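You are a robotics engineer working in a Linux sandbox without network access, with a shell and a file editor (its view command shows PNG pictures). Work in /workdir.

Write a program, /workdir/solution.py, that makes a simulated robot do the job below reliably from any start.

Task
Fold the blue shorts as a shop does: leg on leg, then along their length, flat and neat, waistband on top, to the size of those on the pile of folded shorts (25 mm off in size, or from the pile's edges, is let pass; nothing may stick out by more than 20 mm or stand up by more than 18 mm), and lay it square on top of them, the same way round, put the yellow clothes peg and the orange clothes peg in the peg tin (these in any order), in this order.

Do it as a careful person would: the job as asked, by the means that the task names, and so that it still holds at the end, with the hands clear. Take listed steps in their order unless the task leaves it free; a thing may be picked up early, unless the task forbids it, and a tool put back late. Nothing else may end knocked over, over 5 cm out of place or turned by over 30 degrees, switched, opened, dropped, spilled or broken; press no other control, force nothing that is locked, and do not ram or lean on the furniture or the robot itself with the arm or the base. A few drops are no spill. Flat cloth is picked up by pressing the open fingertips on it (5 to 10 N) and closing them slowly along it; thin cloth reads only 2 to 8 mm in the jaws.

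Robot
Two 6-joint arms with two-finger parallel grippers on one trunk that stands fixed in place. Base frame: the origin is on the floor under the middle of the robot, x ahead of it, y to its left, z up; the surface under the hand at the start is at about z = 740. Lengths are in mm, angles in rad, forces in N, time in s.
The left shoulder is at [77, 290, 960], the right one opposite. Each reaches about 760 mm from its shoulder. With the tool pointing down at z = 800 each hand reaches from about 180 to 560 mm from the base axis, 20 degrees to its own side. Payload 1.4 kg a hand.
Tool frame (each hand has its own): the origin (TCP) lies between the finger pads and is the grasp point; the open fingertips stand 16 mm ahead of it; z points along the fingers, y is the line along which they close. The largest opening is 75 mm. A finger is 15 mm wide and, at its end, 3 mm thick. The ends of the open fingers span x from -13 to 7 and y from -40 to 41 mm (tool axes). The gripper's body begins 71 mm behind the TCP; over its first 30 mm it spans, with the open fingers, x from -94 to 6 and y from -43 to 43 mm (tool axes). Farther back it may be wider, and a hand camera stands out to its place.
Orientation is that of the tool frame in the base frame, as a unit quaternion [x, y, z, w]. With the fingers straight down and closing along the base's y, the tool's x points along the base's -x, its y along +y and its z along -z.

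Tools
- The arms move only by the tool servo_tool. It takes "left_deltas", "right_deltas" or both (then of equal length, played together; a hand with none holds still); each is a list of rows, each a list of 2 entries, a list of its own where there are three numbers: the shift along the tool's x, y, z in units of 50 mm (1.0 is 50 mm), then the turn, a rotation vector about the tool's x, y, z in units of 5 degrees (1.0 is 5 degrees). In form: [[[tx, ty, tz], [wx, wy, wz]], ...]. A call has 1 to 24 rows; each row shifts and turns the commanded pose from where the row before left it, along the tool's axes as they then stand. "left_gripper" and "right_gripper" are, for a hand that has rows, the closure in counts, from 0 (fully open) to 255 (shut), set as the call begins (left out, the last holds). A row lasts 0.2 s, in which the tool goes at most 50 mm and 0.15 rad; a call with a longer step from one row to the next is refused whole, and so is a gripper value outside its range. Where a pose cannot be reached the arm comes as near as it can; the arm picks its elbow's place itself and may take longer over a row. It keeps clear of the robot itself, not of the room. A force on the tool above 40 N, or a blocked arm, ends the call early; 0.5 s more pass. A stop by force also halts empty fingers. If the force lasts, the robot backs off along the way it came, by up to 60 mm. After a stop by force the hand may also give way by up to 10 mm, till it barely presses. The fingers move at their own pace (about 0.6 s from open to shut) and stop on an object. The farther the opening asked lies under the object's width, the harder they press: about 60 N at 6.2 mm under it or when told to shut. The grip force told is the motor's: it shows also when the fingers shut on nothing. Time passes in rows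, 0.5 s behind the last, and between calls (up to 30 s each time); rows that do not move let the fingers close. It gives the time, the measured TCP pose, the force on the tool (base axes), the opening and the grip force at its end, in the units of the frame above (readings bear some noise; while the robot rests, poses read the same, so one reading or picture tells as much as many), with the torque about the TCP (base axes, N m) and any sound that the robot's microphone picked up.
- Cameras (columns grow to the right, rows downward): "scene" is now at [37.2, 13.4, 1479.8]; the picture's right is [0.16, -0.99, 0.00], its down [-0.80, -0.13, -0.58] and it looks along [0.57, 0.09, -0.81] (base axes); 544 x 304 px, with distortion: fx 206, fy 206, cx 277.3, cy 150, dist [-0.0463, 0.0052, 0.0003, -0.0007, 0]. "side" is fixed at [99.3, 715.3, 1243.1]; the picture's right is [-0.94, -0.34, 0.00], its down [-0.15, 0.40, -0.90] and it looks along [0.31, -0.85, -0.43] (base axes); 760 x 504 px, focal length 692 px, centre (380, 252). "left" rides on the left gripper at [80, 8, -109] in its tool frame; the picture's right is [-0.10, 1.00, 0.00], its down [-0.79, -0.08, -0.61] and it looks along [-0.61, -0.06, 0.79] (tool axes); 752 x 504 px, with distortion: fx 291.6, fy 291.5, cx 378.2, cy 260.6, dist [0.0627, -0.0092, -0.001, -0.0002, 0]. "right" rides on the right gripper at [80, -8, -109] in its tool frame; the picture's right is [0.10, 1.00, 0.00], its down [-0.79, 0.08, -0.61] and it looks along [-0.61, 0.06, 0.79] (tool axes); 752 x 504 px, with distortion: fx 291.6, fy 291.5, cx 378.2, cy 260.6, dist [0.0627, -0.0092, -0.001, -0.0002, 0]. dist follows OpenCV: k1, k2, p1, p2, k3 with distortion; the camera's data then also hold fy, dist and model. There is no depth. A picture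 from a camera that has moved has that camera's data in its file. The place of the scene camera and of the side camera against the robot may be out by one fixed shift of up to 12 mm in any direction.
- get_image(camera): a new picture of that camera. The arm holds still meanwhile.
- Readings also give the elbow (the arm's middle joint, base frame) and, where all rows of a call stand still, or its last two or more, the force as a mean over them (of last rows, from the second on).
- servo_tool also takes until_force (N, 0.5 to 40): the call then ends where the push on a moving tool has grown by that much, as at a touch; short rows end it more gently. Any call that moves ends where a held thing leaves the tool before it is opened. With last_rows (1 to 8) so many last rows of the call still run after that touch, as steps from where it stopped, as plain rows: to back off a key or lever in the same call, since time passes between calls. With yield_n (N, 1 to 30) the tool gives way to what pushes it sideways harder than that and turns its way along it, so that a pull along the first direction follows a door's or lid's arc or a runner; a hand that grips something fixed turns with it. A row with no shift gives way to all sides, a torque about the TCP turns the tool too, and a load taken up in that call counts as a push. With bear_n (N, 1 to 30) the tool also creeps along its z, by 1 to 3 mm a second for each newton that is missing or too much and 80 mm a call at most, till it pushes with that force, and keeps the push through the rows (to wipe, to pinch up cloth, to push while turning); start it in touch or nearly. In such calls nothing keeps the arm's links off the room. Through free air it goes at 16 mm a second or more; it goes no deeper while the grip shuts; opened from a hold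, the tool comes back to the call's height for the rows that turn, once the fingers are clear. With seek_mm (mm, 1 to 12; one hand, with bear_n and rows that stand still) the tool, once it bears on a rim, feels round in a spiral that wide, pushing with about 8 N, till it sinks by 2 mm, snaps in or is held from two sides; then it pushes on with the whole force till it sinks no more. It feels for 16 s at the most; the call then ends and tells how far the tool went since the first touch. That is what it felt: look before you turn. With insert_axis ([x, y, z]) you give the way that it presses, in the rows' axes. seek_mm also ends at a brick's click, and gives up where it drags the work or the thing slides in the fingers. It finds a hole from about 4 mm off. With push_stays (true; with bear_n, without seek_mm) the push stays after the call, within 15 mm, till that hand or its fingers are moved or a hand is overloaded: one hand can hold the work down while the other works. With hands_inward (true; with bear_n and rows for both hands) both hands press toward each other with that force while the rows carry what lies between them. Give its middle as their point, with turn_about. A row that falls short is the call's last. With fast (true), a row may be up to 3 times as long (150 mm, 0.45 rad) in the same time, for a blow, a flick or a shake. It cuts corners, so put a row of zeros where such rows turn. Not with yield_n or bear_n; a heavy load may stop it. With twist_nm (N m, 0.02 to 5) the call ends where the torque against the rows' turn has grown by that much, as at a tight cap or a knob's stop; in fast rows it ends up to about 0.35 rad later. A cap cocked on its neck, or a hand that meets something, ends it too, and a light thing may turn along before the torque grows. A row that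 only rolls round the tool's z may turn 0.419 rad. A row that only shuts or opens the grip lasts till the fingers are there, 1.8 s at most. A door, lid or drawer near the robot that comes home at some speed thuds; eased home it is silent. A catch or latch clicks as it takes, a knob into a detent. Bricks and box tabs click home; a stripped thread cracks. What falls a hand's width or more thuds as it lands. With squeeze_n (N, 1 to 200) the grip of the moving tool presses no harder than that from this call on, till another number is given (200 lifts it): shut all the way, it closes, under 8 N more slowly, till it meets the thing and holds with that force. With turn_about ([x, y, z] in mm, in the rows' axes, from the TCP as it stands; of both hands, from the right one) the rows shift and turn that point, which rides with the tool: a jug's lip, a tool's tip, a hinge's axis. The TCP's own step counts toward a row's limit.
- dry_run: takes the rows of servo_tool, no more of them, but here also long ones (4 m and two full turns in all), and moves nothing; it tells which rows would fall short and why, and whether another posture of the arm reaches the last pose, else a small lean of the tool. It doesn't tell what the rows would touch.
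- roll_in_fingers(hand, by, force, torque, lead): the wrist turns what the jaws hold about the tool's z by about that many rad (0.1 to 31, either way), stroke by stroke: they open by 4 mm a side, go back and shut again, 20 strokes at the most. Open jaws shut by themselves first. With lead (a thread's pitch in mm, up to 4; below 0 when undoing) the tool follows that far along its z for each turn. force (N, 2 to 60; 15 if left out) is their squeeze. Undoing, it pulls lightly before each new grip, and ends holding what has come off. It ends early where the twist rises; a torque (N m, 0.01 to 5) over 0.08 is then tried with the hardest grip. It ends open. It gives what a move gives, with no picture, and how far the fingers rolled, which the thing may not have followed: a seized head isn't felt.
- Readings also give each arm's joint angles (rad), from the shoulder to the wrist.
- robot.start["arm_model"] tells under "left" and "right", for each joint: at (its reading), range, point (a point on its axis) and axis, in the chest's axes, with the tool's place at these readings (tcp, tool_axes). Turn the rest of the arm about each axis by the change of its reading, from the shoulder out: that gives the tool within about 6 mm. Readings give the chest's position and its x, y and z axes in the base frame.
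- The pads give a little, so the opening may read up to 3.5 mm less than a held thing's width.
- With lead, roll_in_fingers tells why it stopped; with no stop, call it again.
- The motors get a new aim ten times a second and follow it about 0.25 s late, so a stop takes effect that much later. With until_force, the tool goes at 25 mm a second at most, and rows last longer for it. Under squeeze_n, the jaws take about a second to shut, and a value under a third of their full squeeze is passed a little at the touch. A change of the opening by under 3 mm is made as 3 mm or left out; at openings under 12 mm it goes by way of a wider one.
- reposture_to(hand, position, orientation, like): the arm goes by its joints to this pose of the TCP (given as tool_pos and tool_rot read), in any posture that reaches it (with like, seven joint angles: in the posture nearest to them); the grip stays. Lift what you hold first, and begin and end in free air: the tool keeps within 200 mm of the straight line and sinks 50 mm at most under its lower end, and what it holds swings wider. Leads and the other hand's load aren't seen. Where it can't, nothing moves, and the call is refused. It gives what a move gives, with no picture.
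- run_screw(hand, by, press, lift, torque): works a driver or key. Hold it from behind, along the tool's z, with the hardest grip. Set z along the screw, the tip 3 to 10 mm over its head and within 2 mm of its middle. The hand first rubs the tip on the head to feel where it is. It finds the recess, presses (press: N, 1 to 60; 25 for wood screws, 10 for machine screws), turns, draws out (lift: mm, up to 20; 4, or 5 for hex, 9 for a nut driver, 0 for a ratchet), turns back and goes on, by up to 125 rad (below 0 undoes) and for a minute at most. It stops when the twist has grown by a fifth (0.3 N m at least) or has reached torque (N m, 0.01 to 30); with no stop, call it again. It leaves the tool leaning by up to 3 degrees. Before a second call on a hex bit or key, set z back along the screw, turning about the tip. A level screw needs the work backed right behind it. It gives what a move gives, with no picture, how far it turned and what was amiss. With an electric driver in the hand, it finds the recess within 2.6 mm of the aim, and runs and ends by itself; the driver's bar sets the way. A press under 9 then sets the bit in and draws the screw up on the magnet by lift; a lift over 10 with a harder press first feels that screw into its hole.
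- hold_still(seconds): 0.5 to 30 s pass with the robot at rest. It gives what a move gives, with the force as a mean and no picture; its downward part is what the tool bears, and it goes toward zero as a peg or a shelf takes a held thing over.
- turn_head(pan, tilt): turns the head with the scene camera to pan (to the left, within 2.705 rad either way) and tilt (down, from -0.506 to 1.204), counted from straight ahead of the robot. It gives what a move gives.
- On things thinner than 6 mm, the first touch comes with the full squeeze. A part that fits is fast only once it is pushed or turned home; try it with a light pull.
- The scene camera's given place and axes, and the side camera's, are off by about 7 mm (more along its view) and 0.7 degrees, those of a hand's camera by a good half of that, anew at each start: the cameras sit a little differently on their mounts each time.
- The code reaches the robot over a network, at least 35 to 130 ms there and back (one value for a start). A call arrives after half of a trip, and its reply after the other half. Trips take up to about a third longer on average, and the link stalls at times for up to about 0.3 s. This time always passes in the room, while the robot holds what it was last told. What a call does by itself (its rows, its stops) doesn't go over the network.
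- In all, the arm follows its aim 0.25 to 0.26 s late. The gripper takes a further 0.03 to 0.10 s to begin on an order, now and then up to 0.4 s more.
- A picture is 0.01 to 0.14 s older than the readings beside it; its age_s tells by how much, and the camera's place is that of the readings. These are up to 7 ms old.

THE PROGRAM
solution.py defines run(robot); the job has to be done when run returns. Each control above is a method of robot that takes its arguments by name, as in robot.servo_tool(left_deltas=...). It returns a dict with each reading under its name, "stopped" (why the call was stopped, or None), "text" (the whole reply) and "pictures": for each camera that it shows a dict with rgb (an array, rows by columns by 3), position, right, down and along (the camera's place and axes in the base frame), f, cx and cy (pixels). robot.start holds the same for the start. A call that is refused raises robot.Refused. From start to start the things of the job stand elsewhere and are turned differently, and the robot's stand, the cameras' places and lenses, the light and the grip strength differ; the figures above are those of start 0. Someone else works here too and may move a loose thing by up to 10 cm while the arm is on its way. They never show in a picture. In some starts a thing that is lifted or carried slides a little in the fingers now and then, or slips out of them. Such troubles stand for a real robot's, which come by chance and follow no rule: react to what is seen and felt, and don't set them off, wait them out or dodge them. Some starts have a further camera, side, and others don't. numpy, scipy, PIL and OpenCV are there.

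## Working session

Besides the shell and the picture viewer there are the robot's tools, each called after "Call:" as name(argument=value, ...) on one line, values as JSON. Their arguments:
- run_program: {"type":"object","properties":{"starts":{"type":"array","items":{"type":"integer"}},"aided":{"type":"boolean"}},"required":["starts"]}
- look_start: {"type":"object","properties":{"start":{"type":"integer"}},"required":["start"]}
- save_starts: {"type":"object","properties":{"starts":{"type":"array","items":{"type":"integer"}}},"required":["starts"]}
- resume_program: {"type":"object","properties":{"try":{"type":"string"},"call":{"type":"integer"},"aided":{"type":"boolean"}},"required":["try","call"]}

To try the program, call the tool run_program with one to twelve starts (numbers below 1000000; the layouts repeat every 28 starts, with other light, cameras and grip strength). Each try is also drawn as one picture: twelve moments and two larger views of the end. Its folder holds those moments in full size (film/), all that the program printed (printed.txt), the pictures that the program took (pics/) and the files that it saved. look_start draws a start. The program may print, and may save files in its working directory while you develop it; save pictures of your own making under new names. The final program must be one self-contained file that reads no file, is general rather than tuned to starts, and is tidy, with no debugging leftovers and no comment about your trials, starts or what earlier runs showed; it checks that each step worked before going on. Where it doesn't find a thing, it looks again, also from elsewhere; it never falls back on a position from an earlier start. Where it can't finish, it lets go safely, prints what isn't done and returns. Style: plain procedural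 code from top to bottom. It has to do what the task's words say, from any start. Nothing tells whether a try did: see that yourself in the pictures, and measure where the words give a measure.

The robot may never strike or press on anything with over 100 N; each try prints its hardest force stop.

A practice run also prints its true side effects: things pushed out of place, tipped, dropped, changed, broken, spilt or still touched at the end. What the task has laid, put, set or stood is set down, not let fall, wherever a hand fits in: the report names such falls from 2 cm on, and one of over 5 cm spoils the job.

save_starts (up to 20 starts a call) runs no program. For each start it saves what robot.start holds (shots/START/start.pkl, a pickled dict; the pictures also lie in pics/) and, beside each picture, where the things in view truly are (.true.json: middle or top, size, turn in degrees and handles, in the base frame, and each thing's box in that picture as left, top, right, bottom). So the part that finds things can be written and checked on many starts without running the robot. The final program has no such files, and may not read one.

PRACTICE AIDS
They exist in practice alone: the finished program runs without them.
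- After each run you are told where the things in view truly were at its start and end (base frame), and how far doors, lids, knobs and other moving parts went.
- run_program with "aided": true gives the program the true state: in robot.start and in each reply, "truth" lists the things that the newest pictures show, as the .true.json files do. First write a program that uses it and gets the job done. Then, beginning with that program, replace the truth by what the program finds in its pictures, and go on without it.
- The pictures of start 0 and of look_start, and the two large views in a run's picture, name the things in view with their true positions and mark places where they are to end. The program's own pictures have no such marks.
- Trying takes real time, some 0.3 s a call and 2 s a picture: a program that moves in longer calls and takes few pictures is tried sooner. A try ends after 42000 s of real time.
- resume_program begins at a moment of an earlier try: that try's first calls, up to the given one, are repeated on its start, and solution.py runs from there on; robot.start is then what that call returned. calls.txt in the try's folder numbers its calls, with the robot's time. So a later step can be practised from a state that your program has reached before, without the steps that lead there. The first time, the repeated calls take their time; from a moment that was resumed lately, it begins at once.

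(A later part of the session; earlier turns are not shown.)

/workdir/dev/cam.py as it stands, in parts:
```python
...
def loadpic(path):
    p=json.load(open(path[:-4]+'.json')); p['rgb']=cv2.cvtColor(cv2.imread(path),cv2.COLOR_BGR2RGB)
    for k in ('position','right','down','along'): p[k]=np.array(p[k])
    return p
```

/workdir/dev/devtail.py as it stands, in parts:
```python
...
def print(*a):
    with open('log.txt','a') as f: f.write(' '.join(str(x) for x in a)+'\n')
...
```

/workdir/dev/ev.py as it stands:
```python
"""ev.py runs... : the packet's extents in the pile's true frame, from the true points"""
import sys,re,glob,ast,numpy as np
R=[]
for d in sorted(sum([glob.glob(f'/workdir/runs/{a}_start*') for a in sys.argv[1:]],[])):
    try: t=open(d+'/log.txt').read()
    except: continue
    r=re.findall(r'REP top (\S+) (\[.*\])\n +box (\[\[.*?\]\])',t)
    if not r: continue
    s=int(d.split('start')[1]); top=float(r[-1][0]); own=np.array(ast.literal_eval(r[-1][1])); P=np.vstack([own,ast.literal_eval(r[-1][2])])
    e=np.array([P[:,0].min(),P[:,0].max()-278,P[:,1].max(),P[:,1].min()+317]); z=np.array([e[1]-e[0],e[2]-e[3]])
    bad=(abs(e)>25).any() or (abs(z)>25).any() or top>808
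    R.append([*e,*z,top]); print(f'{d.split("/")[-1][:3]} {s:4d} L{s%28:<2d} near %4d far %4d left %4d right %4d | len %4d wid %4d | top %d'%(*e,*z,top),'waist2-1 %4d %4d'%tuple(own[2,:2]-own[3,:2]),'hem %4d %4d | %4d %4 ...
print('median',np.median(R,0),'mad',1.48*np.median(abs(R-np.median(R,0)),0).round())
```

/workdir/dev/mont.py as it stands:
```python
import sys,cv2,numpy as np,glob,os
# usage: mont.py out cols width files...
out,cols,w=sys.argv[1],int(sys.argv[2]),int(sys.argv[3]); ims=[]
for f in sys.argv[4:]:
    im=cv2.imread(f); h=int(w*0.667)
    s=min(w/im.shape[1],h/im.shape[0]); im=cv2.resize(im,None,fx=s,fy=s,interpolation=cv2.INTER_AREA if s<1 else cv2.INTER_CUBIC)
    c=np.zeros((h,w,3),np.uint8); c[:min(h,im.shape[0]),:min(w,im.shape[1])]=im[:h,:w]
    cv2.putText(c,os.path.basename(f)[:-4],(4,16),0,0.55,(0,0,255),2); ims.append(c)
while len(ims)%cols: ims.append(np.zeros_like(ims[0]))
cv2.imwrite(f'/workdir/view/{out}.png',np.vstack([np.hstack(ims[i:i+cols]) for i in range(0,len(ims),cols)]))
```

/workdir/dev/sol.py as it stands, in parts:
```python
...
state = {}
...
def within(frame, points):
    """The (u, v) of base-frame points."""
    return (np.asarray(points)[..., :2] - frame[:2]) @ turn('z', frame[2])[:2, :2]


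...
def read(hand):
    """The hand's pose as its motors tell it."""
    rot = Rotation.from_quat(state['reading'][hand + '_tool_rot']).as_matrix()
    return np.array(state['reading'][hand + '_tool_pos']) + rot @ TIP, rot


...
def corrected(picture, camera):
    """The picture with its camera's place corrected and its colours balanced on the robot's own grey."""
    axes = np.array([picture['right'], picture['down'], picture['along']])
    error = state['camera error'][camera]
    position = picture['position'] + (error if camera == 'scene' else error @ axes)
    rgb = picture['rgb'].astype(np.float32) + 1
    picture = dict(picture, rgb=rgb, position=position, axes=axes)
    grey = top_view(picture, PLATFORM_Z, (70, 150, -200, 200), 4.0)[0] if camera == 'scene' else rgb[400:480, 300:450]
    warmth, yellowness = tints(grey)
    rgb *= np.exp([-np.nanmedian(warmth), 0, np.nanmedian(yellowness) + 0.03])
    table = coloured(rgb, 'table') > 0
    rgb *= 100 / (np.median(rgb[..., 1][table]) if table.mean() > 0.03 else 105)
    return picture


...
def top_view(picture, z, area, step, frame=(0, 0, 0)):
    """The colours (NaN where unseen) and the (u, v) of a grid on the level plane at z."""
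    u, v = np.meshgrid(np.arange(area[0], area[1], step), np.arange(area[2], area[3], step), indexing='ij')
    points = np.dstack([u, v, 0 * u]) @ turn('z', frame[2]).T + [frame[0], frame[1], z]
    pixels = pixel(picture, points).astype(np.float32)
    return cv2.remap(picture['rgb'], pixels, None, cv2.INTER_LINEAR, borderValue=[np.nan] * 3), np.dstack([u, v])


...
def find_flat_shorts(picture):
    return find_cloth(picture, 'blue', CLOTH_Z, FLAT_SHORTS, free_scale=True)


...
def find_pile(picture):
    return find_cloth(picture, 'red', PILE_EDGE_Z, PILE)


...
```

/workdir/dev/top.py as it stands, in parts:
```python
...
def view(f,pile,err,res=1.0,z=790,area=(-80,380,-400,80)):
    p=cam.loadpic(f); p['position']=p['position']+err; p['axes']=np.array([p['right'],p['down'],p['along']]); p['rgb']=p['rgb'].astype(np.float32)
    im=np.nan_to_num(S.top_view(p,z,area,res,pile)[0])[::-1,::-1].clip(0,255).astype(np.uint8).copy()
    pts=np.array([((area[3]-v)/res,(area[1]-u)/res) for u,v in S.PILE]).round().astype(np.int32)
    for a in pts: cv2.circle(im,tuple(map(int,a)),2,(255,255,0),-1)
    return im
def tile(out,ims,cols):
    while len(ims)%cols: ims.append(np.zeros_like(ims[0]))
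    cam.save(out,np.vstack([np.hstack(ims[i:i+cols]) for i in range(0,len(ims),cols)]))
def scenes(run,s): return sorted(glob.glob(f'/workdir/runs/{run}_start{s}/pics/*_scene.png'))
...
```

```bash
cd /workdir/dev; cat > unv.py <<'E'
"""unv.py out run cols res starts... : top views of the last scene picture, in the pile's frame as the same camera saw it at first"""
import sys,glob,numpy as np,cv2,cam,sol as S
from top import view,tile,scenes
out,run,cols,res=sys.argv[1:5]; ims=[]
for s in sys.argv[5:]:
    fs=scenes(run,s); S.state['camera error']={'scene':np.zeros(3)}
    sc=S.find_flat_shorts(S.corrected(cam.loadpic(fs[1]),'scene'))
    p0=cam.loadpic(fs[0]); S.state['camera error']['scene'][2]=(p0['position'][2]-744)*(1/sc[1]-1)
    pile=next(r for r in (S.find_pile(S.corrected(cam.loadpic(f),'scene')) for f in fs[1:]) if r)[0]
    im=view(fs[-1],pile,S.state['camera error']['scene'],float(res),z=785,area=(-190,340,-400,60)); cv2.putText(im,s,(4,16),0,0.6,(255,255,0),2); ims.append(im)
tile(out,ims,int(cols))
E
python unv.py u060 060 4 1.2 729 731 732 733 734 735 739 740 741 744 745 746
python - <<'E'
import numpy as np,sol as S
f=np.array([538.5,-97.9,-3.]); P=np.array([660,-235,781,754,-403,773,711,-418,774,790,-300,789,809,-298,780,805,-112,793.]).reshape(-1,3)
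print(np.c_[S.within(f,P),P[:,2]].round())
E
```

```text
[[ 129. -131.  781.]
 [ 231. -293.  773.]
 [ 189. -311.  774.]
 [ 262. -189.  789.]
 [ 281. -186.  780.]
 [ 267.   -0.  793.]]
```

View /workdir/view/u060.png

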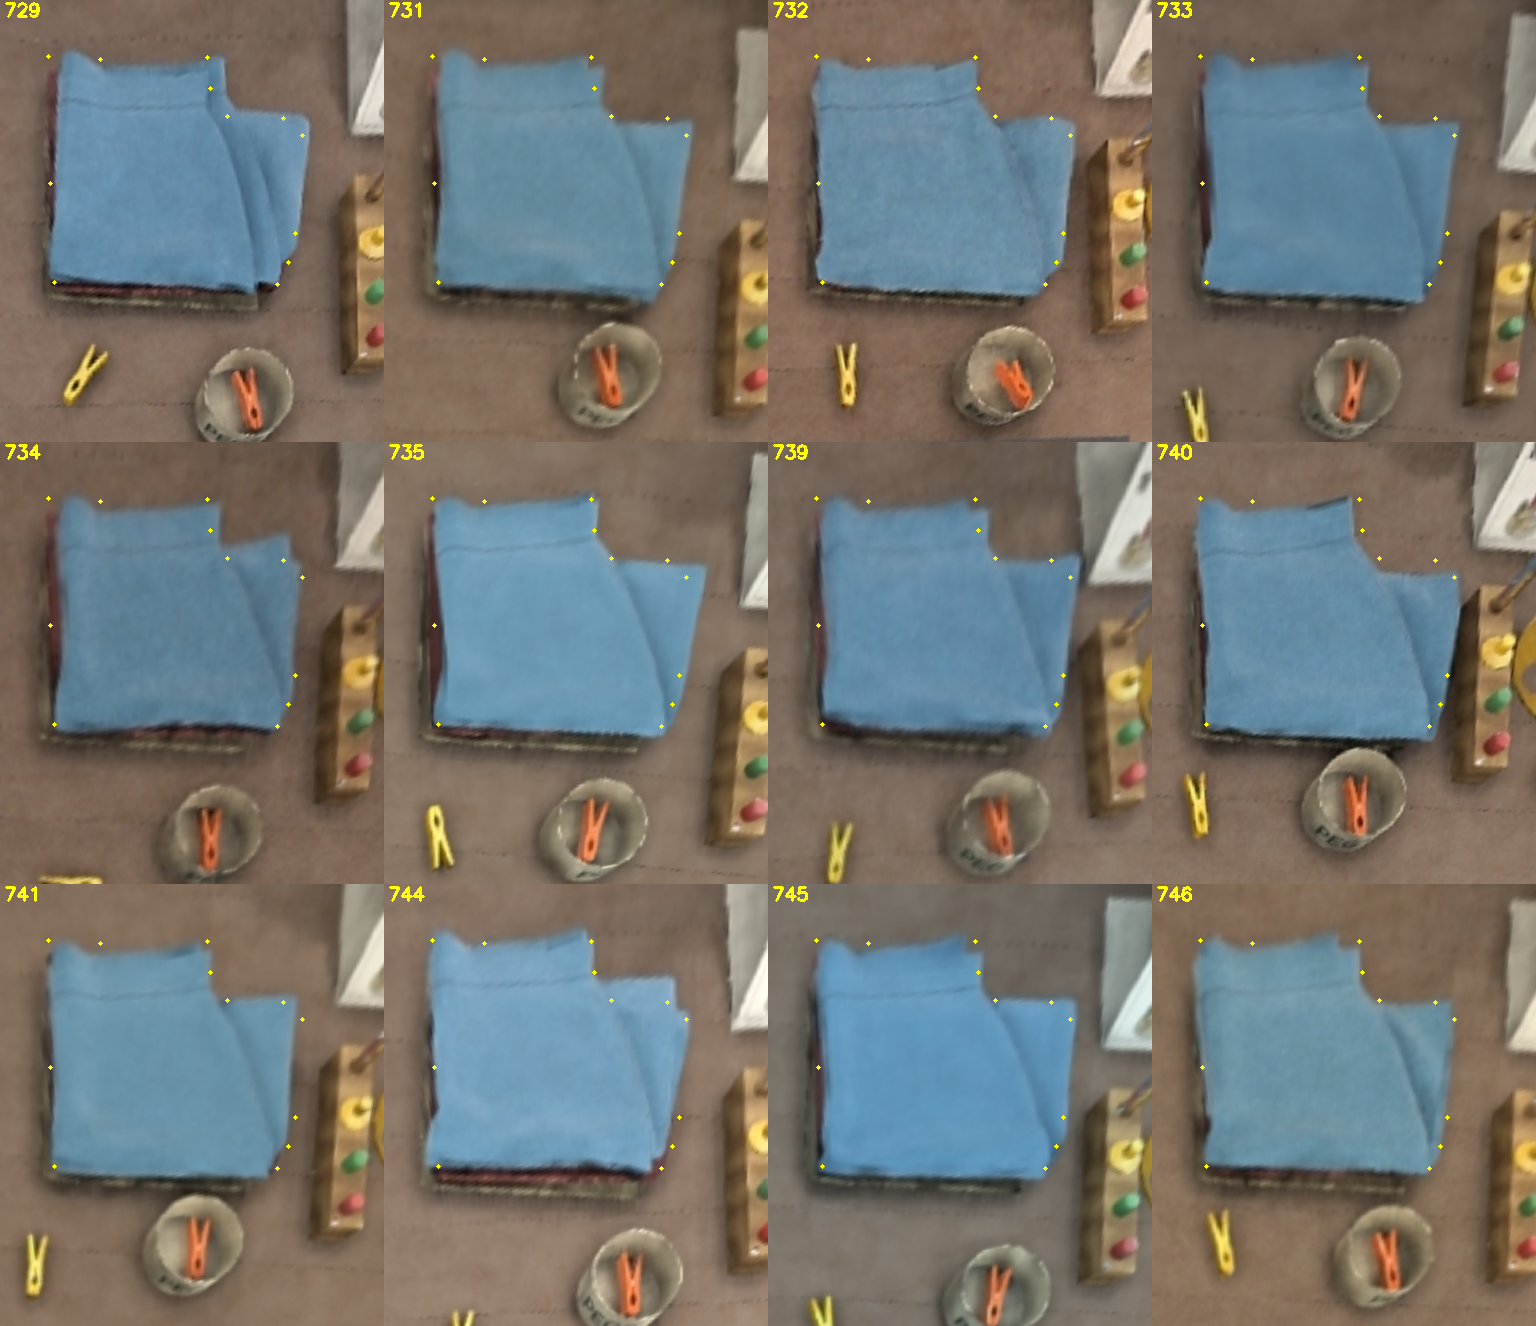

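```bash
cd /workdir/dev; cat pattail.py; for d in ../runs/059_start*; do echo $d $(grep -E "top|pat" $d/log.txt | grep -v true | sed -E 's/\[\[.*//' | tr -s ' ' | tr '\n' ';' | cut -c1-420); done; python ev.py 052 054 | tail -30
```

```text
def pegs_in_order(): return ()
_wrap('set_fingers',lambda r,h,w:state.update(rel={k:fingertips(k) for k in HANDS},relerr=dict(state['hand error'])) if w==22 else None)
_wrap('lay_out',lambda r,p,v:state.update(pile=p))
def _pats(r):
    pile=state['pile']; state['hand error'].update({LEFT:state['relerr'][LEFT]}); u,v=within(pile,state['rel'][LEFT])
    for k,(du,dv) in enumerate(((-8,12),(-8,-35),(22,14))):
        p=point(pile,u+du,v+dv,PILE_Z+18); rot=leaning(LEFT,p+[0,0,70],np.degrees(np.arctan2(*(p-ARM_BASE[LEFT])[1::-1])))
        if not k: go({LEFT:(p+[-40,40,90],rot)},100,grip=8)
        go({LEFT:(p+[0,0,55],rot)}); come_down_to({LEFT:p+[0,0,28]})
        go({LEFT: aim_of(LEFT, [0, 0, p[2] - 38 - fingertips(LEFT)[2]])}, 15); _st('pat',[LEFT]); print('    at',within(pile,fingertips(LEFT)).round(),'lean %.0f'%np.degrees(np.arccos(-rot[2,2])))
        follow({LEFT: [(fingertips(LEFT) + [0, 0, up], rot) for up in (0, 70)]}, 20)
        look('scene'); _rep('PAT',full=True)
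    stand_aside()
_wrap('fold_onto_pile',_pats)
../runs/059_start700 REP top 821.0 ; REP top 799.0 ;pat t=121 | l [ 416 -132 777] d=[ 7 -16 40] Fz=10 w=1.5; PAT top 799.0 ;pat t=128 | l [ 413 -178 780] d=[ 9 -9 39] Fz=8 w=6.9; PAT top 799.0 ;pat t=138 | l [ 441 -126 776] d=[ 5 -9 41] Fz=10 w=6.9; PAT top 799.0 ;
../runs/059_start702 REP top 828.0 ; REP top 804.0 ;pat t=112 | l [455 -50 775] d=[ 4 -10 38] Fz=11 w=8.1; PAT top 805.0 ;pat t=120 | l [ 464 -100 781] d=[11 -8 35] Fz=9 w=8.1; PAT top 802.0 ;pat t=130 | l [485 -41 777] d=[ 7 -6 41] Fz=12 w=8.1; PAT top 800.0 ;
../runs/059_start708 REP top 827.0 ; REP top 806.0 ;pat t=134 | l [ 365 -145 776] d=[ 1 -8 40] Fz=11 w=8.3; PAT top 807.0 ;pat t=142 | l [ 362 -194 783] d=[ 5 -6 33] Fz=7 w=8.3; PAT top 804.0 ;pat t=151 | l [ 395 -146 775] d=[ 3 -11 39] Fz=11 w=8.3; PAT top 802.0 ;
../runs/059_start709 REP top 818.0 ; REP top 802.0 ;pat t=125 | l [ 517 -132 785] d=[ 23 -13 52] Fz=8 w=8.4; PAT top 803.0 ;pat t=133 | l [ 515 -176 785] d=[ 17 -11 47] Fz=8 w=8.4; PAT top 801.0 ;pat t=142 | l [ 545 -126 782] d=[ 17 -12 48] Fz=10 w=8.4; PAT top 800.0 ;
../runs/059_start710 REP top 829.0 ; REP top 805.0 ;pat t=114 | l [ 557 -192 777] d=[12 -6 37] Fz=5 w=7.2; PAT top 802.0 ;pat t=121 | l [ 557 -239 778] d=[ 9 -7 36] Fz=7 w=7.2; PAT top 803.0 ;pat t=127 | l [ 584 -184 777] d=[ 5 -5 28] Fz=5 w=7.2; PAT top 800.0 ;
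../runs/059_start714 REP top 825.0 ; REP top 800.0 ;pat t=113 | l [525 -21 780] d=[13 -6 44] Fz=11 w=7.1; PAT top 803.0 ;pat t=121 | l [526 -73 786] d=[ 14 -11 45] Fz=8 w=7.8; PAT top 801.0 ;pat t=128 | l [558 -24 787] d=[ 9 -8 37] Fz=7 w=7.8; PAT top 805.0 ;
../runs/059_start715 REP top 832.0 ; REP top 804.0 ;pat t=123 | l [ 400 -128 778] d=[ 7 -12 42] Fz=13 w=8.1; PAT top 801.0 ;pat t=131 | l [ 398 -178 786] d=[ 6 -13 38] Fz=8 w=8.1; PAT top 801.0 ;pat t=142 | l [ 422 -122 778] d=[ 1 -8 46] Fz=14 w=8.3; PAT top 800.0 ;
../runs/059_start719 REP top 818.0 ; REP top 802.0 ;pat t=124 | l [518 -94 782] d=[ 17 -10 47] Fz=10 w=8.4; PAT top 807.0 ;pat t=133 | l [ 511 -140 784] d=[13 -5 34] Fz=6 w=7.0; PAT top 800.0 ;pat t=141 | l [543 -90 780] d=[11 -7 34] Fz=7 w=7.0; PAT top 800.0 ;
../runs/059_start720 REP top 813.0 ; REP top 800.0 ;pat t=116 | l [552 -86 780] d=[ 15 -10 46] Fz=10 w=7.7; PAT top 803.0 ;pat t=123 | l [ 547 -132 787] d=[ 6 -7 33] Fz=4 w=7.7; PAT top 799.0 ;pat t=131 | l [582 -84 783] d=[ 9 -9 40] Fz=6 w=7.7; PAT top 799.0 ;
../runs/059_start721 REP top 816.0 ; REP top 800.0 ;pat t=114 | l [ 480 -156 787] d=[ 15 -20 55] Fz=11 w=7.3; PAT top 803.0 ;pat t=122 | l [ 480 -199 787] d=[ 13 -18 52] Fz=10 w=7.7; PAT top 800.0 ;pat t=128 | l [ 503 -145 787] d=[ 7 -14 39] Fz=8 w=7.7; PAT top 799.0 ;
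../runs/059_start724 REP top 828.0 ; REP top 801.0 ;pat t=124 | l [520 -1 783] d=[14 -8 45] Fz=12 w=7.2; PAT top 804.0 ;pat t=132 | l [521 -45 785] d=[ 9 -10 44] Fz=11 w=7.2; PAT top 800.0 ;pat t=141 | l [551 6 784] d=[11 -8 36] Fz=8 w=7.4; PAT top 800.0 ;
../runs/059_start727 REP top 816.0 ; REP top 800.0 ;pat t=123 | l [ 463 -150 781] d=[ 11 -17 43] Fz=8 w=7.3; PAT top 804.0 ;pat t=133 | l [ 456 -193 783] d=[ 12 -11 39] Fz=8 w=7.5; PAT top 799.0 ;pat t=141 | l [ 488 -145 781] d=[ 8 -10 32] Fz=6 w=7.5; PAT top 799.0 ;
052  644 L0  near    6 far    6 left    7 right    1 | len    0 wid    6 | top 802 waist2-1  -15  -10 hem  185 -316 |  174 -299 n=1 
052  647 L3  near  -10 far   -4 left    0 right    2 | len    6 wid   -2 | top 800 waist2-1  -15  -16 hem  193 -315 |  190 -313 n=1 
052  648 L4  near  -25 far    0 left  -26 right   26 | len   25 wid  -52 | top 803 waist2-1  -15  -17 hem  201 -291 |  195 -289 n=1 BAD
052  649 L5  near   -7 far    6 left   10 right    4 | len   13 wid    6 | top 799 waist2-1  -17  -16 hem  167 -313 |  163 -308 n=1 
052  651 L7  near   -9 far   10 left   -5 right    2 | len   19 wid   -7 | top 798 waist2-1  -27  -38 hem  179 -315 |  135 -287 n=1 
052  654 L10 near   -7 far    2 left    7 right   32 | len    9 wid  -25 | top 806 waist2-1  -43  -12 hem  185 -280 |  196 -225 n=1 BAD
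052  658 L14 near   -9 far    4 left    3 right    6 | len   13 wid   -3 | top 801 waist2-1  -14  -10 hem  193 -309 |  178 -311 n=1 
052  660 L16 near  -12 far    5 left    6 right   17 | len   17 wid  -11 | top 804 waist2-1  -21    0 hem  216 -300 |  183 -299 n=1 
052  663 L19 near   -7 far   -8 left   13 right   32 | len   -1 wid  -19 | top 813 waist2-1  -13  -12 hem  211 -285 |  204 -283 n=2 BAD
052  665 L21 near   -7 far   -3 left   -7 right    6 | len    4 wid  -13 | top 802 waist2-1   -8   11 hem  203 -311 |  186 -308 n=1 
052  667 L23 near  -18 far    9 left  -17 right   25 | len   27 wid  -42 | top 802 waist2-1  -19  -21 hem  184 -292 |  178 -291 n=1 BAD
052  671 L27 near  -16 far   -4 left   -4 right    3 | len   12 wid   -7 | top 807 waist2-1  -20  -19 hem  187 -314 |  181 -312 n=1 
054  672 L0  near   -8 far   -4 left    1 right    7 | len    4 wid   -6 | top 801 waist2-1  -15  -10 hem  196 -310 |  190 -299 n=1 
054  674 L2  near   -7 far   -1 left    4 right    9 | len    6 wid   -5 | top 802 waist2-1  -11    1 hem  192 -308 |  184 -297 n=1 
054  676 L4  near  -17 far  -11 left   -2 right    6 | len    6 wid   -8 | top 802 waist2-1  -13  -18 hem  189 -311 |  180 -307 n=1 
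054  679 L7  near  -17 far   -3 left   -2 right    8 | len   14 wid  -10 | top 797 waist2-1  -19  -20 hem  205 -309 |  174 -297 n=1 
054  681 L9  near   -2 far  -11 left    9 right   11 | len   -9 wid   -2 | top 810 waist2-1  -11   -5 hem  218 -306 |  208 -294 n=3 BAD
054  682 L10 near    4 far    2 left    6 right   18 | len   -2 wid  -12 | top 808 waist2-1  -16    5 hem  195 -299 |  156 -263 n=1 
054  683 L11 near    5 far    3 left   -2 right    4 | len   -2 wid   -6 | top 800 waist2-1  -14   -3 hem  201 -302 |  160 -313 n=1 
054  686 L14 near  -17 far   -7 left   -1 right   11 | len   10 wid  -12 | top 809 waist2-1  -19  -15 hem  188 -306 |  179 -296 n=1 BAD
054  688 L16 near   -5 far   -4 left    5 right   16 | len    1 wid  -11 | top 800 waist2-1   -3    6 hem  213 -297 |  192 -301 n=1 
054  691 L19 near    1 far   -4 left   21 right   19 | len   -5 wid    2 | top 819 waist2-1  -11  -14 hem  203 -298 |  197 -272 n=2 BAD
054  693 L21 near  -11 far   -5 left   -8 right    1 | len    6 wid   -9 | top 808 waist2-1  -11   -9 hem  201 -309 |  185 -316 n=1 
054  695 L23 near  -10 far   -1 left    5 right    2 | len    9 wid    3 | top 803 waist2-1  -10  -29 hem  195 -315 |  185 -315 n=1 
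median [ -8.5  -2.    2.    7.5   6.   -7.5 802. ] mad [5.92 5.92 5.92 8.88 8.88 5.92 2.96]
```

```bash
cd /workdir/dev; cat half.py; cat > hl.py <<'E'
import sys,re,glob,ast,numpy as np
R=[]
for d in sorted(sum([glob.glob(f'/workdir/runs/{a}_start*') for a in sys.argv[1:]],[])):
    try: t=open(d+'/log.txt').read()
    except: continue
    r=re.findall(r'true top (\S+) (\[.*\])',t)
    if len(r)<2: continue
    a=np.array(ast.literal_eval(r[-2][1])); b=np.array(ast.literal_eval(r[-1][1])); s=int(d.split('start')[1])
    f=re.findall(r'REP top (\S+) (\[.*\])',t); e=np.array(ast.literal_eval(f[-1][1])) if f else b*0
    print(d[-12:-9],s,'L%-2d'%(s%28),'x0',a[0,0],'top',r[-1][0],'c1 moved',(b[0]-a[0])[:2],'hem c2-c1',b[1]-b[0],'waist',b[2]-b[3],'| end hem',(e[1]-e[0])[:2],'waist',(e[2]-e[3])[:2], len(re.findall(r'^pinch t=\d+ \| l [^|]*$',t,re.M)))
E
python hl.py 052 054 059; cat ../runs/059_start702/log.txt | head -40
```

```text
"""half.py out run cols res starts: top views of the shorts after the first fold"""
import sys,re,glob,numpy as np,cv2,cam,top,sol as S
def halved(run,s):
    t=open(f'/workdir/runs/{run}_start{s}/log.txt').read()
    fr=np.array(re.search(r'^flat \[(.*?)\]',t,re.M).group(1).split(),float)
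    fs=sorted(glob.glob(f'/workdir/runs/{run}_start{s}/pics/*.png')); fs=[f for f in fs if '/000_' not in f]
    k=next(i for i,f in enumerate(fs) if 'left' in f); k=next(i for i in range(k,len(fs)) if 'scene' in fs[i])
    return fr,fs[k],[f for f in fs[:k] if 'left' in f]
if __name__=='__main__':
    out,run,cols,res=sys.argv[1:5]; ims=[]
    for s in sys.argv[5:]:
        fr,f,_=halved(run,s); p=cam.loadpic(f); p['axes']=np.array([p['right'],p['down'],p['along']]); p['rgb']=p['rgb'].astype(np.float32)
        im=S.top_view(p,748,(-50,520,-370,50),float(res),fr)[0][::-1,::-1]; im=np.nan_to_num(im); g=np.median(im[...,1])
        im=((im/g-1)*1.8*120+120).clip(0,255).astype(np.uint8).copy(); cv2.putText(im,s,(4,16),0,0.6,(255,255,0),2); ims.append(im)
    top.tile(out,ims,int(cols))
052 644 L0  x0 265 top 766.0 c1 moved [-8  4] hem c2-c1 [-3  6 11] waist [-6  3 10] | end hem [-11  17] waist [-15 -10] 1
052 647 L3  x0 265 top 766.0 c1 moved [-7 -3] hem c2-c1 [-1  1 20] waist [-9 -6 10] | end hem [-3  2] waist [-15 -16] 1
052 648 L4  x0 215 top 765.0 c1 moved [-11 -11] hem c2-c1 [-5  6 19] waist [-8 -9 10] | end hem [-6  2] waist [-15 -17] 1
052 649 L5  x0 265 top 765.0 c1 moved [-7  1] hem c2-c1 [-6  4 16] waist [-7 -9 10] | end hem [-4  5] waist [-17 -16] 1
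052 651 L7  x0 265 top 766.0 c1 moved [-7 -2] hem c2-c1 [ 1 -8 17] waist [ -7 -11   8] | end hem [-44  28] waist [-27 -38] 1
052 654 L10 x0 315 top 778.0 c1 moved [-43  -2] hem c2-c1 [-14  53  25] waist [-30  -6   7] | end hem [11 55] waist [-43 -12] 1
052 658 L14 x0 265 top 767.0 c1 moved [-9  1] hem c2-c1 [-3  0 17] waist [-8 -4 10] | end hem [-15  -2] waist [-14 -10] 1
052 660 L16 x0 315 top 764.0 c1 moved [ -4 -12] hem c2-c1 [10  9 15] waist [-2 22  5] | end hem [-33   1] waist [-21   0] 1
052 663 L19 x0 265 top 766.0 c1 moved [-13   1] hem c2-c1 [-4 10 18] waist [-7  2  9] | end hem [-7  2] waist [-13 -12] 1
052 665 L21 x0 315 top 770.0 c1 moved [-23 -12] hem c2-c1 [15  6 22] waist [-2 11  7] | end hem [-17   3] waist [-8 11] 1
052 667 L23 x0 215 top 766.0 c1 moved [-2  1] hem c2-c1 [-6 -1 17] waist [-10 -10   9] | end hem [-6  1] waist [-19 -21] 1
052 671 L27 x0 265 top 767.0 c1 moved [-14  -4] hem c2-c1 [-1  2 19] waist [-10  -4   9] | end hem [-6  2] waist [-20 -19] 1
054 672 L0  x0 265 top 766.0 c1 moved [ 11 -10] hem c2-c1 [ 2  6 14] waist [-4  5  9] | end hem [-6 11] waist [-15 -10] 1
054 674 L2  x0 265 top 767.0 c1 moved [-3 -2] hem c2-c1 [ 5 -2 17] waist [-5  0 10] | end hem [-8 11] waist [-11   1] 1
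054 676 L4  x0 215 top 766.0 c1 moved [-9 -1] hem c2-c1 [ 5 -1 18] waist [-5 -6 11] | end hem [-9  4] waist [-13 -18] 1
054 679 L7  x0 265 top 768.0 c1 moved [  4 -13] hem c2-c1 [12  0 19] waist [-3  6  9] | end hem [-31  12] waist [-19 -20] 1
054 681 L9  x0 215 top 766.0 c1 moved [-14  -7] hem c2-c1 [ 0  9 14] waist [-7  7  8] | end hem [-10  12] waist [-11  -5] 1
054 682 L10 x0 315 top 771.0 c1 moved [-31 -10] hem c2-c1 [14 18 20] waist [-4 14  7] | end hem [-39  36] waist [-16   5] 1
054 683 L11 x0 315 top 767.0 c1 moved [ -8 -11] hem c2-c1 [ 19 -13  14] waist [ 1 10  8] | end hem [-41 -11] waist [-14  -3] 1
054 686 L14 x0 265 top 767.0 c1 moved [ 2 -4] hem c2-c1 [-6  3 18] waist [-10  -6   9] | end hem [-9 10] waist [-19 -15] 1
054 688 L16 x0 315 top 775.0 c1 moved [  4 -18] hem c2-c1 [15  0 21] waist [-2 14  7] | end hem [-21  -4] waist [-3  6] 1
054 691 L19 x0 265 top 766.0 c1 moved [ 1 -6] hem c2-c1 [-1  7 15] waist [-5  6  9] | end hem [-6 26] waist [-11 -14] 1
054 693 L21 x0 315 top 768.0 c1 moved [-19 -11] hem c2-c1 [ 21 -14  16] waist [-3  6  9] | end hem [-16  -7] waist [-11  -9] 1
054 695 L23 x0 215 top 765.0 c1 moved [-5  4] hem c2-c1 [  1 -11  15] waist [ -6 -17   6] | end hem [-10   0] waist [-10 -29] 1
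059 700 L0  x0 265 top 766.0 c1 moved [13 -9] hem c2-c1 [-4 -1 13] waist [-5 -4 10] | end hem [-5  3] waist [-20 -14] 1
059 702 L2  x0 265 top 766.0 c1 moved [ 3 -5] hem c2-c1 [-4  1 16] waist [-7 -5 10] | end hem [-31  40] waist [-19 -18] 1
059 708 L8  x0 273 top 767.0 c1 moved [  8 -12] hem c2-c1 [ -2 -10  13] waist [ 0 -7 11] | end hem [-6  0] waist [ -3 -23] 1
059 709 L9  x0 215 top 765.0 c1 moved [-10  -7] hem c2-c1 [ 1 13 13] waist [-4 11  8] | end hem [-9 14] waist [-12   7] 1
059 710 L10 x0 315 top 767.0 c1 moved [-55 -11] hem c2-c1 [36  0 16] waist [ 4 25  4] | end hem [-27  25] waist [-7 18] 1
059 714 L14 x0 265 top 765.0 c1 moved [ 3 -3] hem c2-c1 [ 4  3 16] waist [-4  7  8] | end hem [-13   2] waist [-12   9] 1
059 715 L15 x0 215 top 767.0 c1 moved [  3 -10] hem c2-c1 [ 5  3 17] waist [-4  2 10] | end hem [-14  22] waist [-15 -19] 1
059 719 L19 x0 265 top 765.0 c1 moved [-3 -4] hem c2-c1 [ 6  4 17] waist [-3 12  8] | end hem [-10   9] waist [-8 13] 1
059 720 L20 x0 265 top 766.0 c1 moved [-4 -2] hem c2-c1 [-6  2 18] waist [-10  -7   9] | end hem [-6  4] waist [-18 -12] 1
059 721 L21 x0 315 top 768.0 c1 moved [  4 -20] hem c2-c1 [13 -9 20] waist [-4  0 10] | end hem [-15  -5] waist [-11  -8] 1
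059 724 L24 x0 265 top 766.0 c1 moved [ 9 -5] hem c2-c1 [-4 -1 17] waist [-8 -9  9] | end hem [-11   0] waist [-20 -12] 1
059 727 L27 x0 265 top 767.0 c1 moved [ -7 -12] hem c2-c1 [ 2 10 17] waist [-8  6  7] | end hem [-8  9] waist [-14   1] 1
flat [263.1 307.3   0.3]
    true top 757.0 [[265, -7, 746], [265, 627, 746], [745, 508, 747], [744, 115, 750], [745, 310, 743]]
  mount [0.5 2.6 0. ]
  locate left blue True [-4.  0. -0.] [ 0.1  0.9 -2.3] [116]
  locate left blue True [-2. -4.  3.] [ 0.9  0.6 -2.5] [129]
  down to [ 2.  1. -1.] d [ 6.  0. 10.]
press t=19 | l [278 588 745] d=[ 6  1 24] Fz=10 w=54.0
pinch t=24 | l [290 589 745] d=[18  3 24] Fz=10 w=3.5
  down to [ -0.  -1. -11.] d [ 5.  1. 12.]
press t=38 | l [365  18 746] d=[ 6  0 24] Fz=9 w=17.6
  down to [-2.  1. -0.] d [ 4. -5. 12.]
press t=51 | l [333  17 746] d=[ 3 -5 24] Fz=10 w=17.8
smoothed t=57 | l [302  19 798] d=[ -1   1 -13] Fz=-3 w=74.5
pile [444.7 -30.2   5.3] true [436.8 -25.7   5. ]
halved [255.8 304.2   1.4] scene err [2.9 2.  9.5]
    true top 766.0 [[268, -12, 742], [264, -11, 758], [733, 120, 758], [740, 125, 748], [730, 309, 758]]
  locate left red True [-2. -3. -6.] [-2.   0.9 -1.3] [60]
  locate right red True [1. 5. 5.] [3.4 2.  3.2] [119]
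  locate left red True [-2. -5. -5.] [-1.4  2.4  0.1] [60, 50]
  locate right red True [ 2.  6. 12.] [1.8 2.4 2.4] [119, 60]
  locate left blue True [-0.  2.  1.] [-1.7 -1.3 -4. ] [406]
  locate right blue True [ 2. 11.  2.] [1.9 2.2 2.8] [367]
  down to [-0.  1.  1.] [-0. -3. -3.] d [ 5. -3. 11.] [ 0.  3. 16.]
press t=75 | l [469 277 748] d=[ 7 -3 26] Fz=11 w=74.8 | r [476  69 750] d=[ 4  8 33] Fz=8 w=75.1
pinch t=82 | l [476 273 748] d=[14 -7 27] Fz=11 w=8.1 | r [483  79 750] d=[11 18 36] Fz=7 w=6.5
hang t=86 | l [ 455  164 1058] d=[ -9  -5 -27] Fz=-3 w=6.5 | r [ 470  -36 1094] d=[-1 15 -7] Fz=3 w=6.2
  grips [ -16.4 -239.4]
pile [443.5 -32.1   5.6] true [436.8 -25.7   5. ]
sag t=88 | l [ 548  -46 1106] d=[ -7 -10 -27] Fz=-2 w=6.5 | r [ 573 -245 1123] d=[ -2  14 -10] Fz=1 w=5.9
   dry every row is in reach
sag t=93 | l [525 -50 851] d=[ 4 -9 -3] Fz=-4 w=6.2 | r [ 544 -247  834] d=[ 8 16 -2] Fz=-4 w=5.1
sag t=94 | l [473 -58 813] d=[  2 -11   9] Fz=-0 w=6.2 | r [ 493 -255  801] d=[ 6 14 -4] Fz=-3 w=5.1
    REP top 828.0 [[211, -311, 767], [182, -273, 773], [270, -197, 786], [291, -177, 776], [277, -3, 792]]
        box [[29, -272, 793], [211, -311, 767], [277, -1, 782], [38, -1, 819], [137, -135, 785]] 0.29 {}
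Laid out: waistband at 278 (least 272), left edge at 4.
sag t=96 | l [467 -58 795] d=[  8 -11  20] Fz=2 w=6.2 | r [ 483 -258  795] d=[11 12  8] Fz=-1 w=5.1
sag t=97 | l [464 -58 794] d=[ 11 -13  23] Fz=3 w=6.2 | r [ 479 -257  796] d=[13 11 13] Fz=2 w=5.1
release t=100 | l [459 -54 786] d=[  9 -10  18] Fz=2 w=22.1 | r [ 472 -261  790] d=[ 9  6 10] Fz=3 w=21.9
    REP top 804.0 [[203, -315, 772], [172, -275, 773], [263, -200, 786], [282, -182, 778], [272, -7, 792]]
        box [[-3, -263, 777], [203, -315, 772], [273, -5, 782], [25, 4, 778], [129, -135, 781]] 0.31 {}
```

```bash
cd /workdir/dev; cat > unh.py <<'E'
"""unh.py out run cols res starts: top views after the first fold (no log needed)"""
import sys,glob,numpy as np,cv2,cam,top,sol as S
out,run,cols,res=sys.argv[1:5]; ims=[]
for s in sys.argv[5:]:
    fs=[f for f in sorted(glob.glob(f'/workdir/runs/{run}_start{s}/pics/*.png')) if '/000_' not in f]
    k=next(i for i,f in enumerate(fs) if 'left' in f); S.state['camera error']={'scene':np.zeros(3)}
    sc=S.find_flat_shorts(S.corrected(cam.loadpic(fs[k-1]),'scene')); S.state['camera error']['scene'][2]=736*(1/sc[1]-1)
    fr=S.find_flat_shorts(S.corrected(cam.loadpic(fs[k-1]),'scene'))[0]
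    k=next(i for i in range(k,len(fs)) if 'scene' in fs[i]); p=cam.loadpic(fs[k]); p['position']=p['position']+S.state['camera error']['scene']
    p['axes']=np.array([p['right'],p['down'],p['along']]); p['rgb']=p['rgb'].astype(np.float32); r=float(res)
    im=S.top_view(p,748,(-70,520,-370,50),r,fr)[0][::-1,::-1]; im=np.nan_to_num(im); g=np.median(im[...,1])
    im=((im/g-1)*1.8*120+120).clip(0,255).astype(np.uint8).copy(); cv2.putText(im,s,(4,16),0,0.6,(255,255,0),2)
    for u,v in S.LEG_ON_LEG: cv2.circle(im,(int((50-v)/r),int((520-u)/r)),2,(255,255,0),-1)
    ims.append(im)
top.tile(out,ims,int(cols))
E
python unh.py h060 060 6 1.5 729 731 732 733 734 735 739 740 741 744 745 746
```

```text
(no output)
```

View /workdir/view/h060.png

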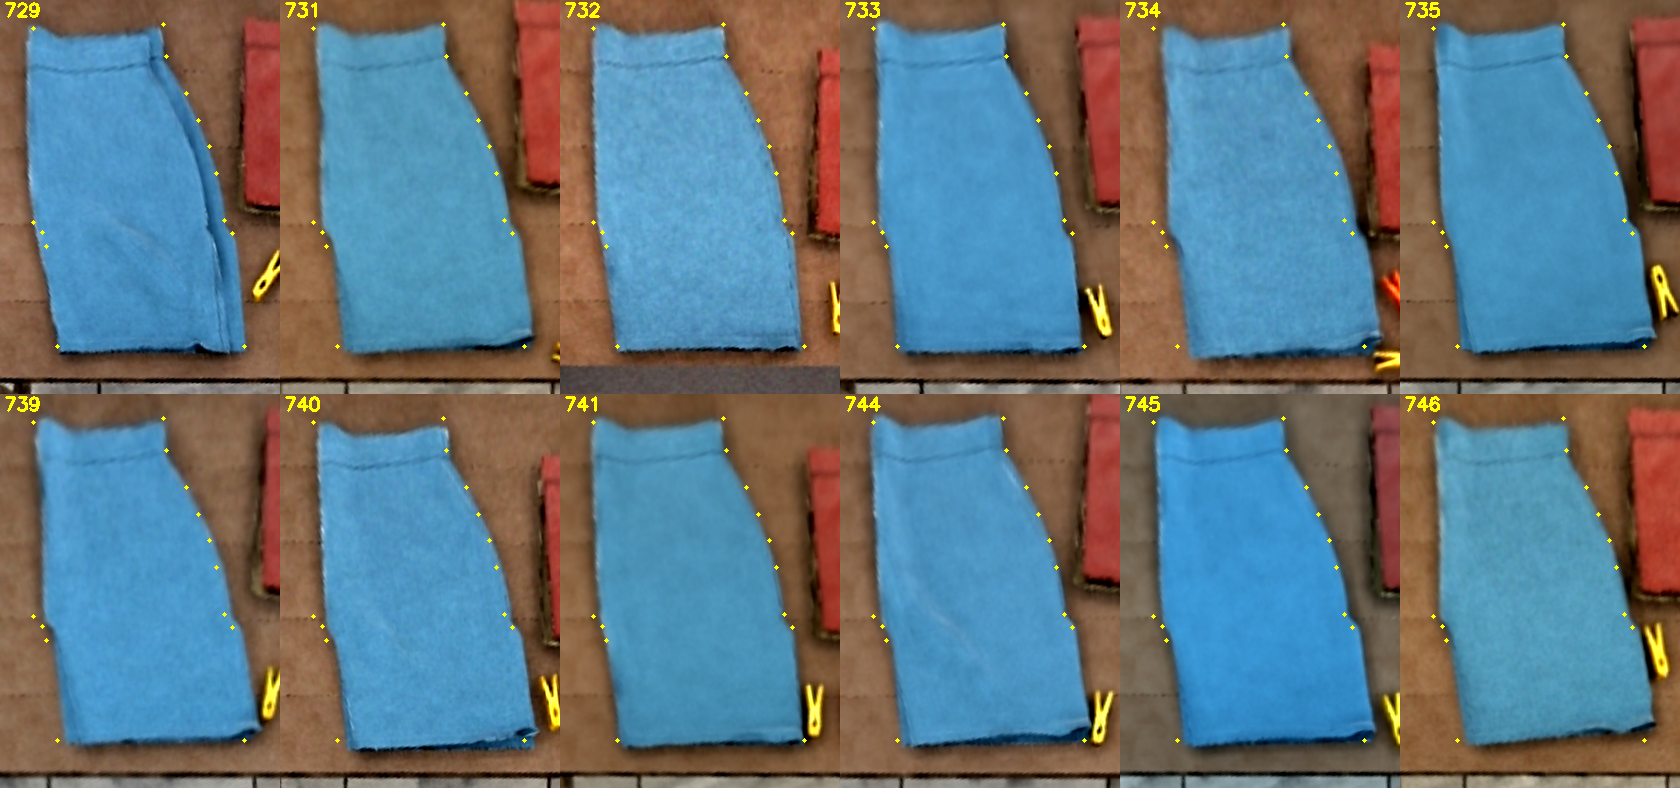

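```bash
cd /workdir/dev; head -60 ../runs/060_start729/calls.txt | tr '\n' ';'; echo; head -45 ../runs/060_start731/calls.txt | tr '\n' ';'; python mont.py m729 3 560 ../runs/060_start729/pics/008_left.png ../runs/060_start729/pics/013_left.png ../runs/060_start729/pics/018_left.png ../runs/060_start729/film/02_26s.png ../runs/060_start729/film/03_54s.png ../runs/060_start729/film/04_68s.png; ls ../runs/060_start731/pics | grep png | head -14 | tr '\n' ' '
```

```text
1 2.0 s servo_tool;2 3.2 s turn_head;3 3.3 s get_image;4 3.6 s get_image;5 4.0 s get_image;6 5.2 s servo_tool;7 6.0 s servo_tool;8 6.2 s get_image;9 7.2 s servo_tool;10 9.1 s servo_tool;11 9.9 s servo_tool;12 10.0 s get_image;13 12.1 s servo_tool;14 13.9 s servo_tool;15 14.7 s servo_tool;16 14.8 s get_image;17 16.1 s servo_tool;18 17.7 s servo_tool;19 19.4 s servo_tool;20 20.6 s servo_tool;21 26.2 s servo_tool;22 27.6 s servo_tool;23 33.0 s servo_tool;24 34.0 s servo_tool;25 34.8 s servo_tool;26 36.0 s servo_tool;27 41.7 s servo_tool;28 43.1 s servo_tool;29 44.1 s servo_tool;30 45.5 s servo_tool;31 46.8 s servo_tool;32 48.1 s servo_tool;33 49.4 s servo_tool;34 50.5 s servo_tool;35 51.5 s servo_tool;36 53.5 s servo_tool;37 54.5 s servo_tool;38 56.0 s servo_tool;39 57.2 s servo_tool;40 58.5 s servo_tool;41 59.8 s servo_tool;42 60.9 s servo_tool;43 62.1 s servo_tool;44 64.1 s servo_tool;45 65.5 s servo_tool;46 67.7 s servo_tool;47 67.8 s get_image;48 68.1 s get_image;49 71.0 s servo_tool;50 71.8 s servo_tool;51 71.9 s get_image;52 72.3 s get_image;53 73.3 s servo_tool;54 74.2 s servo_tool;55 74.3 s get_image;56 74.7 s get_image;57 75.8 s servo_tool;58 77.2 s servo_tool;59 78.2 s servo_tool;60 78.3 s get_image;
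1 1.8 s servo_tool;2 2.9 s turn_head;3 2.9 s get_image;4 3.2 s get_image;5 3.4 s get_image;6 4.7 s servo_tool;7 5.4 s servo_tool;8 5.5 s get_image;9 6.5 s servo_tool;10 8.2 s servo_tool;11 9.0 s servo_tool;12 9.0 s get_image;13 11.0 s servo_tool;14 12.8 s servo_tool;15 13.6 s servo_tool;16 13.6 s get_image;17 14.8 s servo_tool;18 16.2 s servo_tool;19 17.3 s servo_tool;20 20.5 s servo_tool;21 21.8 s servo_tool;22 27.1 s servo_tool;23 28.0 s servo_tool;24 28.9 s servo_tool;25 29.9 s servo_tool;26 31.0 s servo_tool;27 31.9 s servo_tool;28 33.3 s servo_tool;29 34.3 s servo_tool;30 35.6 s servo_tool;31 37.4 s servo_tool;32 39.1 s servo_tool;33 40.3 s servo_tool;34 41.5 s servo_tool;35 42.3 s servo_tool;36 43.2 s servo_tool;37 44.2 s servo_tool;38 46.1 s servo_tool;39 47.1 s servo_tool;40 48.5 s servo_tool;41 50.2 s servo_tool;42 51.5 s servo_tool;43 52.2 s servo_tool;44 53.5 s servo_tool;45 54.4 s servo_tool;000_left.png 000_right.png 000_scene.png 000_side.png 003_scene.png 004_scene.png 005_scene.png 008_left.png 013_left.png 017_left.png 060_scene.png 061_scene.png 064_left.png 065_right.png 
```

View /workdir/view/m729.png

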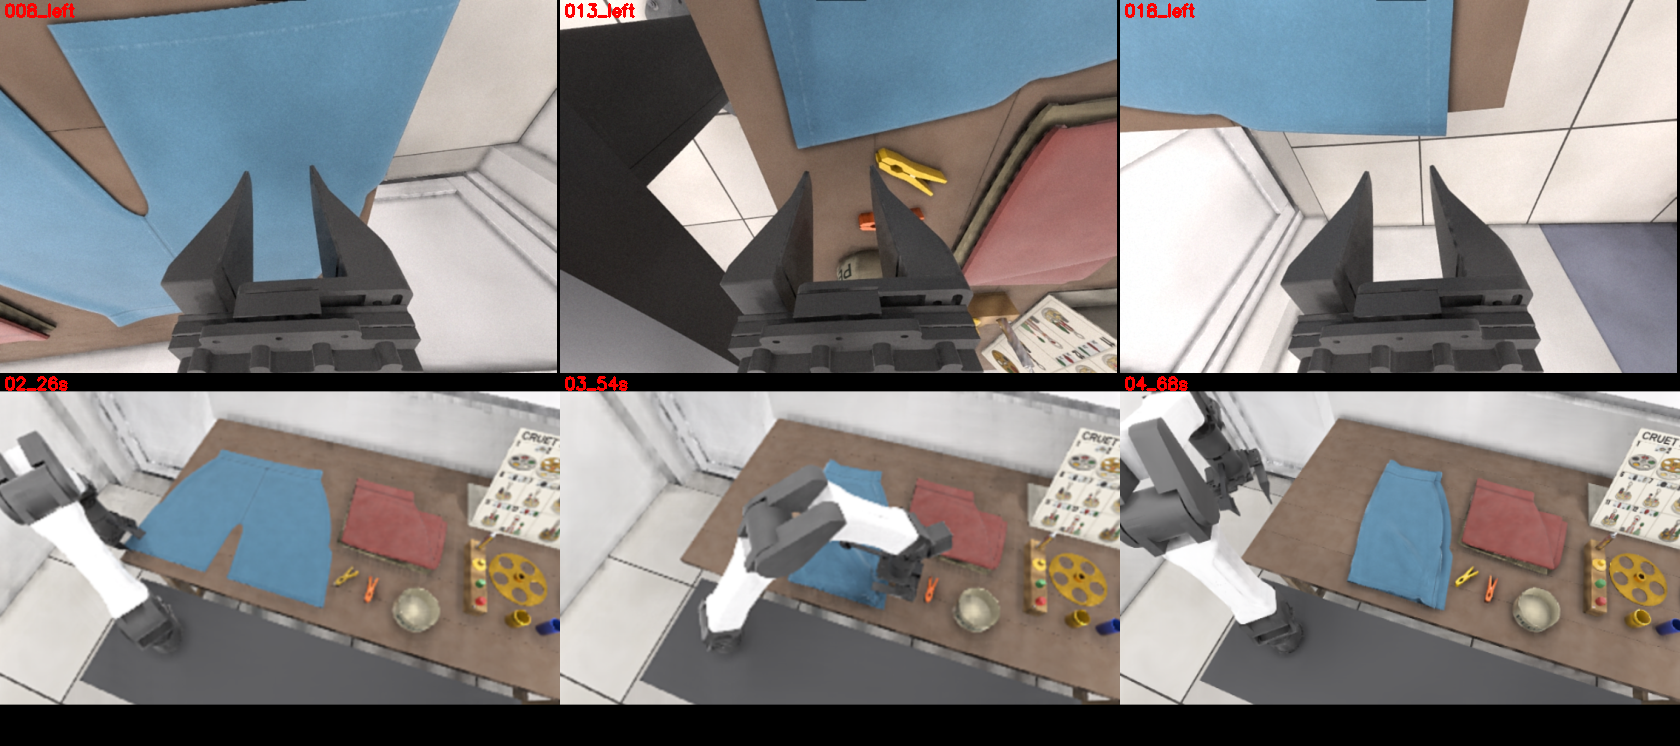

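```bash
cd /workdir/runs; ls | wc -l; cat */log.txt */printed.txt 2>/dev/null | grep -iE "Move cut short|Not done|slip" | sed -E 's/[0-9]+(\.[0-9]+)?/N/g' | sort | uniq -c | sort -rn | head -20; cd ../dev; python hl.py 04[0-9] 05[0-1] 2>/dev/null | awk '{print}' | cut -c1-140 | tail -60
```

```text
316
     28 Move cut short: out of reach
     20 Not done: the blue shorts folded square on the pile
     12 Not done: the orange peg in the tin
      9 Not done: the yellow peg in the tin
      5 Move cut short: stopped in row N (left hand): the arm was blocked; the commanded pose is now the measured one
      4 Not done: the yellow peg in the tin (cannot find the yellow peg)
      4 Not done: the orange peg in the tin (cannot find the orange peg)
      4 Move cut short: stopped in row N (right hand): the force on the tool passed its limit at N N (the readings are from after the stop); the commanded pose is now the measured one
      4     print('Done:' if step() else 'Not done:', name)
      2 Not done: the orange peg in the tin (cannot find the peg tin)
      1 Not done: yellow (cannot find the peg tin)
      1 Not done: the yellow peg in the tin (cannot find the peg tin)
      1 Move cut short: stopped in row N (right hand): the held thing left the tool; the commanded pose is now the measured one
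046 616 L0  x0 265 top 766.0 c1 moved [-6  1] hem c2-c1 [ 1 -1 16] waist [-5  3 10] | end hem [-12   3] waist [-15 -15] 1
046 618 L2  x0 265 top 766.0 c1 moved [-4 -3] hem c2-c1 [-9  7 17] waist [-11  -8   9] | end hem [-13   3] waist [-28 -31] 1
046 620 L4  x0 215 top 766.0 c1 moved [-20   6] hem c2-c1 [ 3  2 13] waist [-3  4 10] | end hem [-21   1] waist [-18 -17] 1
046 624 L8  x0 264 top 765.0 c1 moved [-11   2] hem c2-c1 [ 2 -4 18] waist [-4 -8 10] | end hem [-7  1] waist [-14 -21] 1
046 625 L9  x0 215 top 772.0 c1 moved [-52   6] hem c2-c1 [19  7 30] waist [-8 -8 10] | end hem [-32  17] waist [-12 -30] 1
046 626 L10 x0 315 top 771.0 c1 moved [-53  -6] hem c2-c1 [11 18 21] waist [-11   3   9] | end hem [-33  21] waist [-23 -10] 1
046 627 L11 x0 315 top 766.0 c1 moved [-4 -7] hem c2-c1 [ 5 -6 21] waist [-6 -6  9] | end hem [-5  7] waist [-18 -20] 1
046 629 L13 x0 265 top 765.0 c1 moved [-3 -5] hem c2-c1 [12 -2 13] waist [ 3 16  7] | end hem [-18   2] waist [-6  4] 2
046 632 L16 x0 315 top 765.0 c1 moved [-11  -5] hem c2-c1 [15  2 17] waist [ 2 18  6] | end hem [-25  -3] waist [-5 18] 1
046 635 L19 x0 265 top 765.0 c1 moved [-15   2] hem c2-c1 [-1 12 17] waist [-7  8  8] | end hem [-23  21] waist [-11  -4] 1
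046 637 L21 x0 315 top 771.0 c1 moved [-13 -12] hem c2-c1 [ 8 14 16] waist [-7  5  8] | end hem [-11  24] waist [-15  -8] 1
046 642 L26 x0 315 top 767.0 c1 moved [-10  -6] hem c2-c1 [  4 -16  19] waist [ -9 -14   4] | end hem [-4 -6] waist [-19 -21] 1
```

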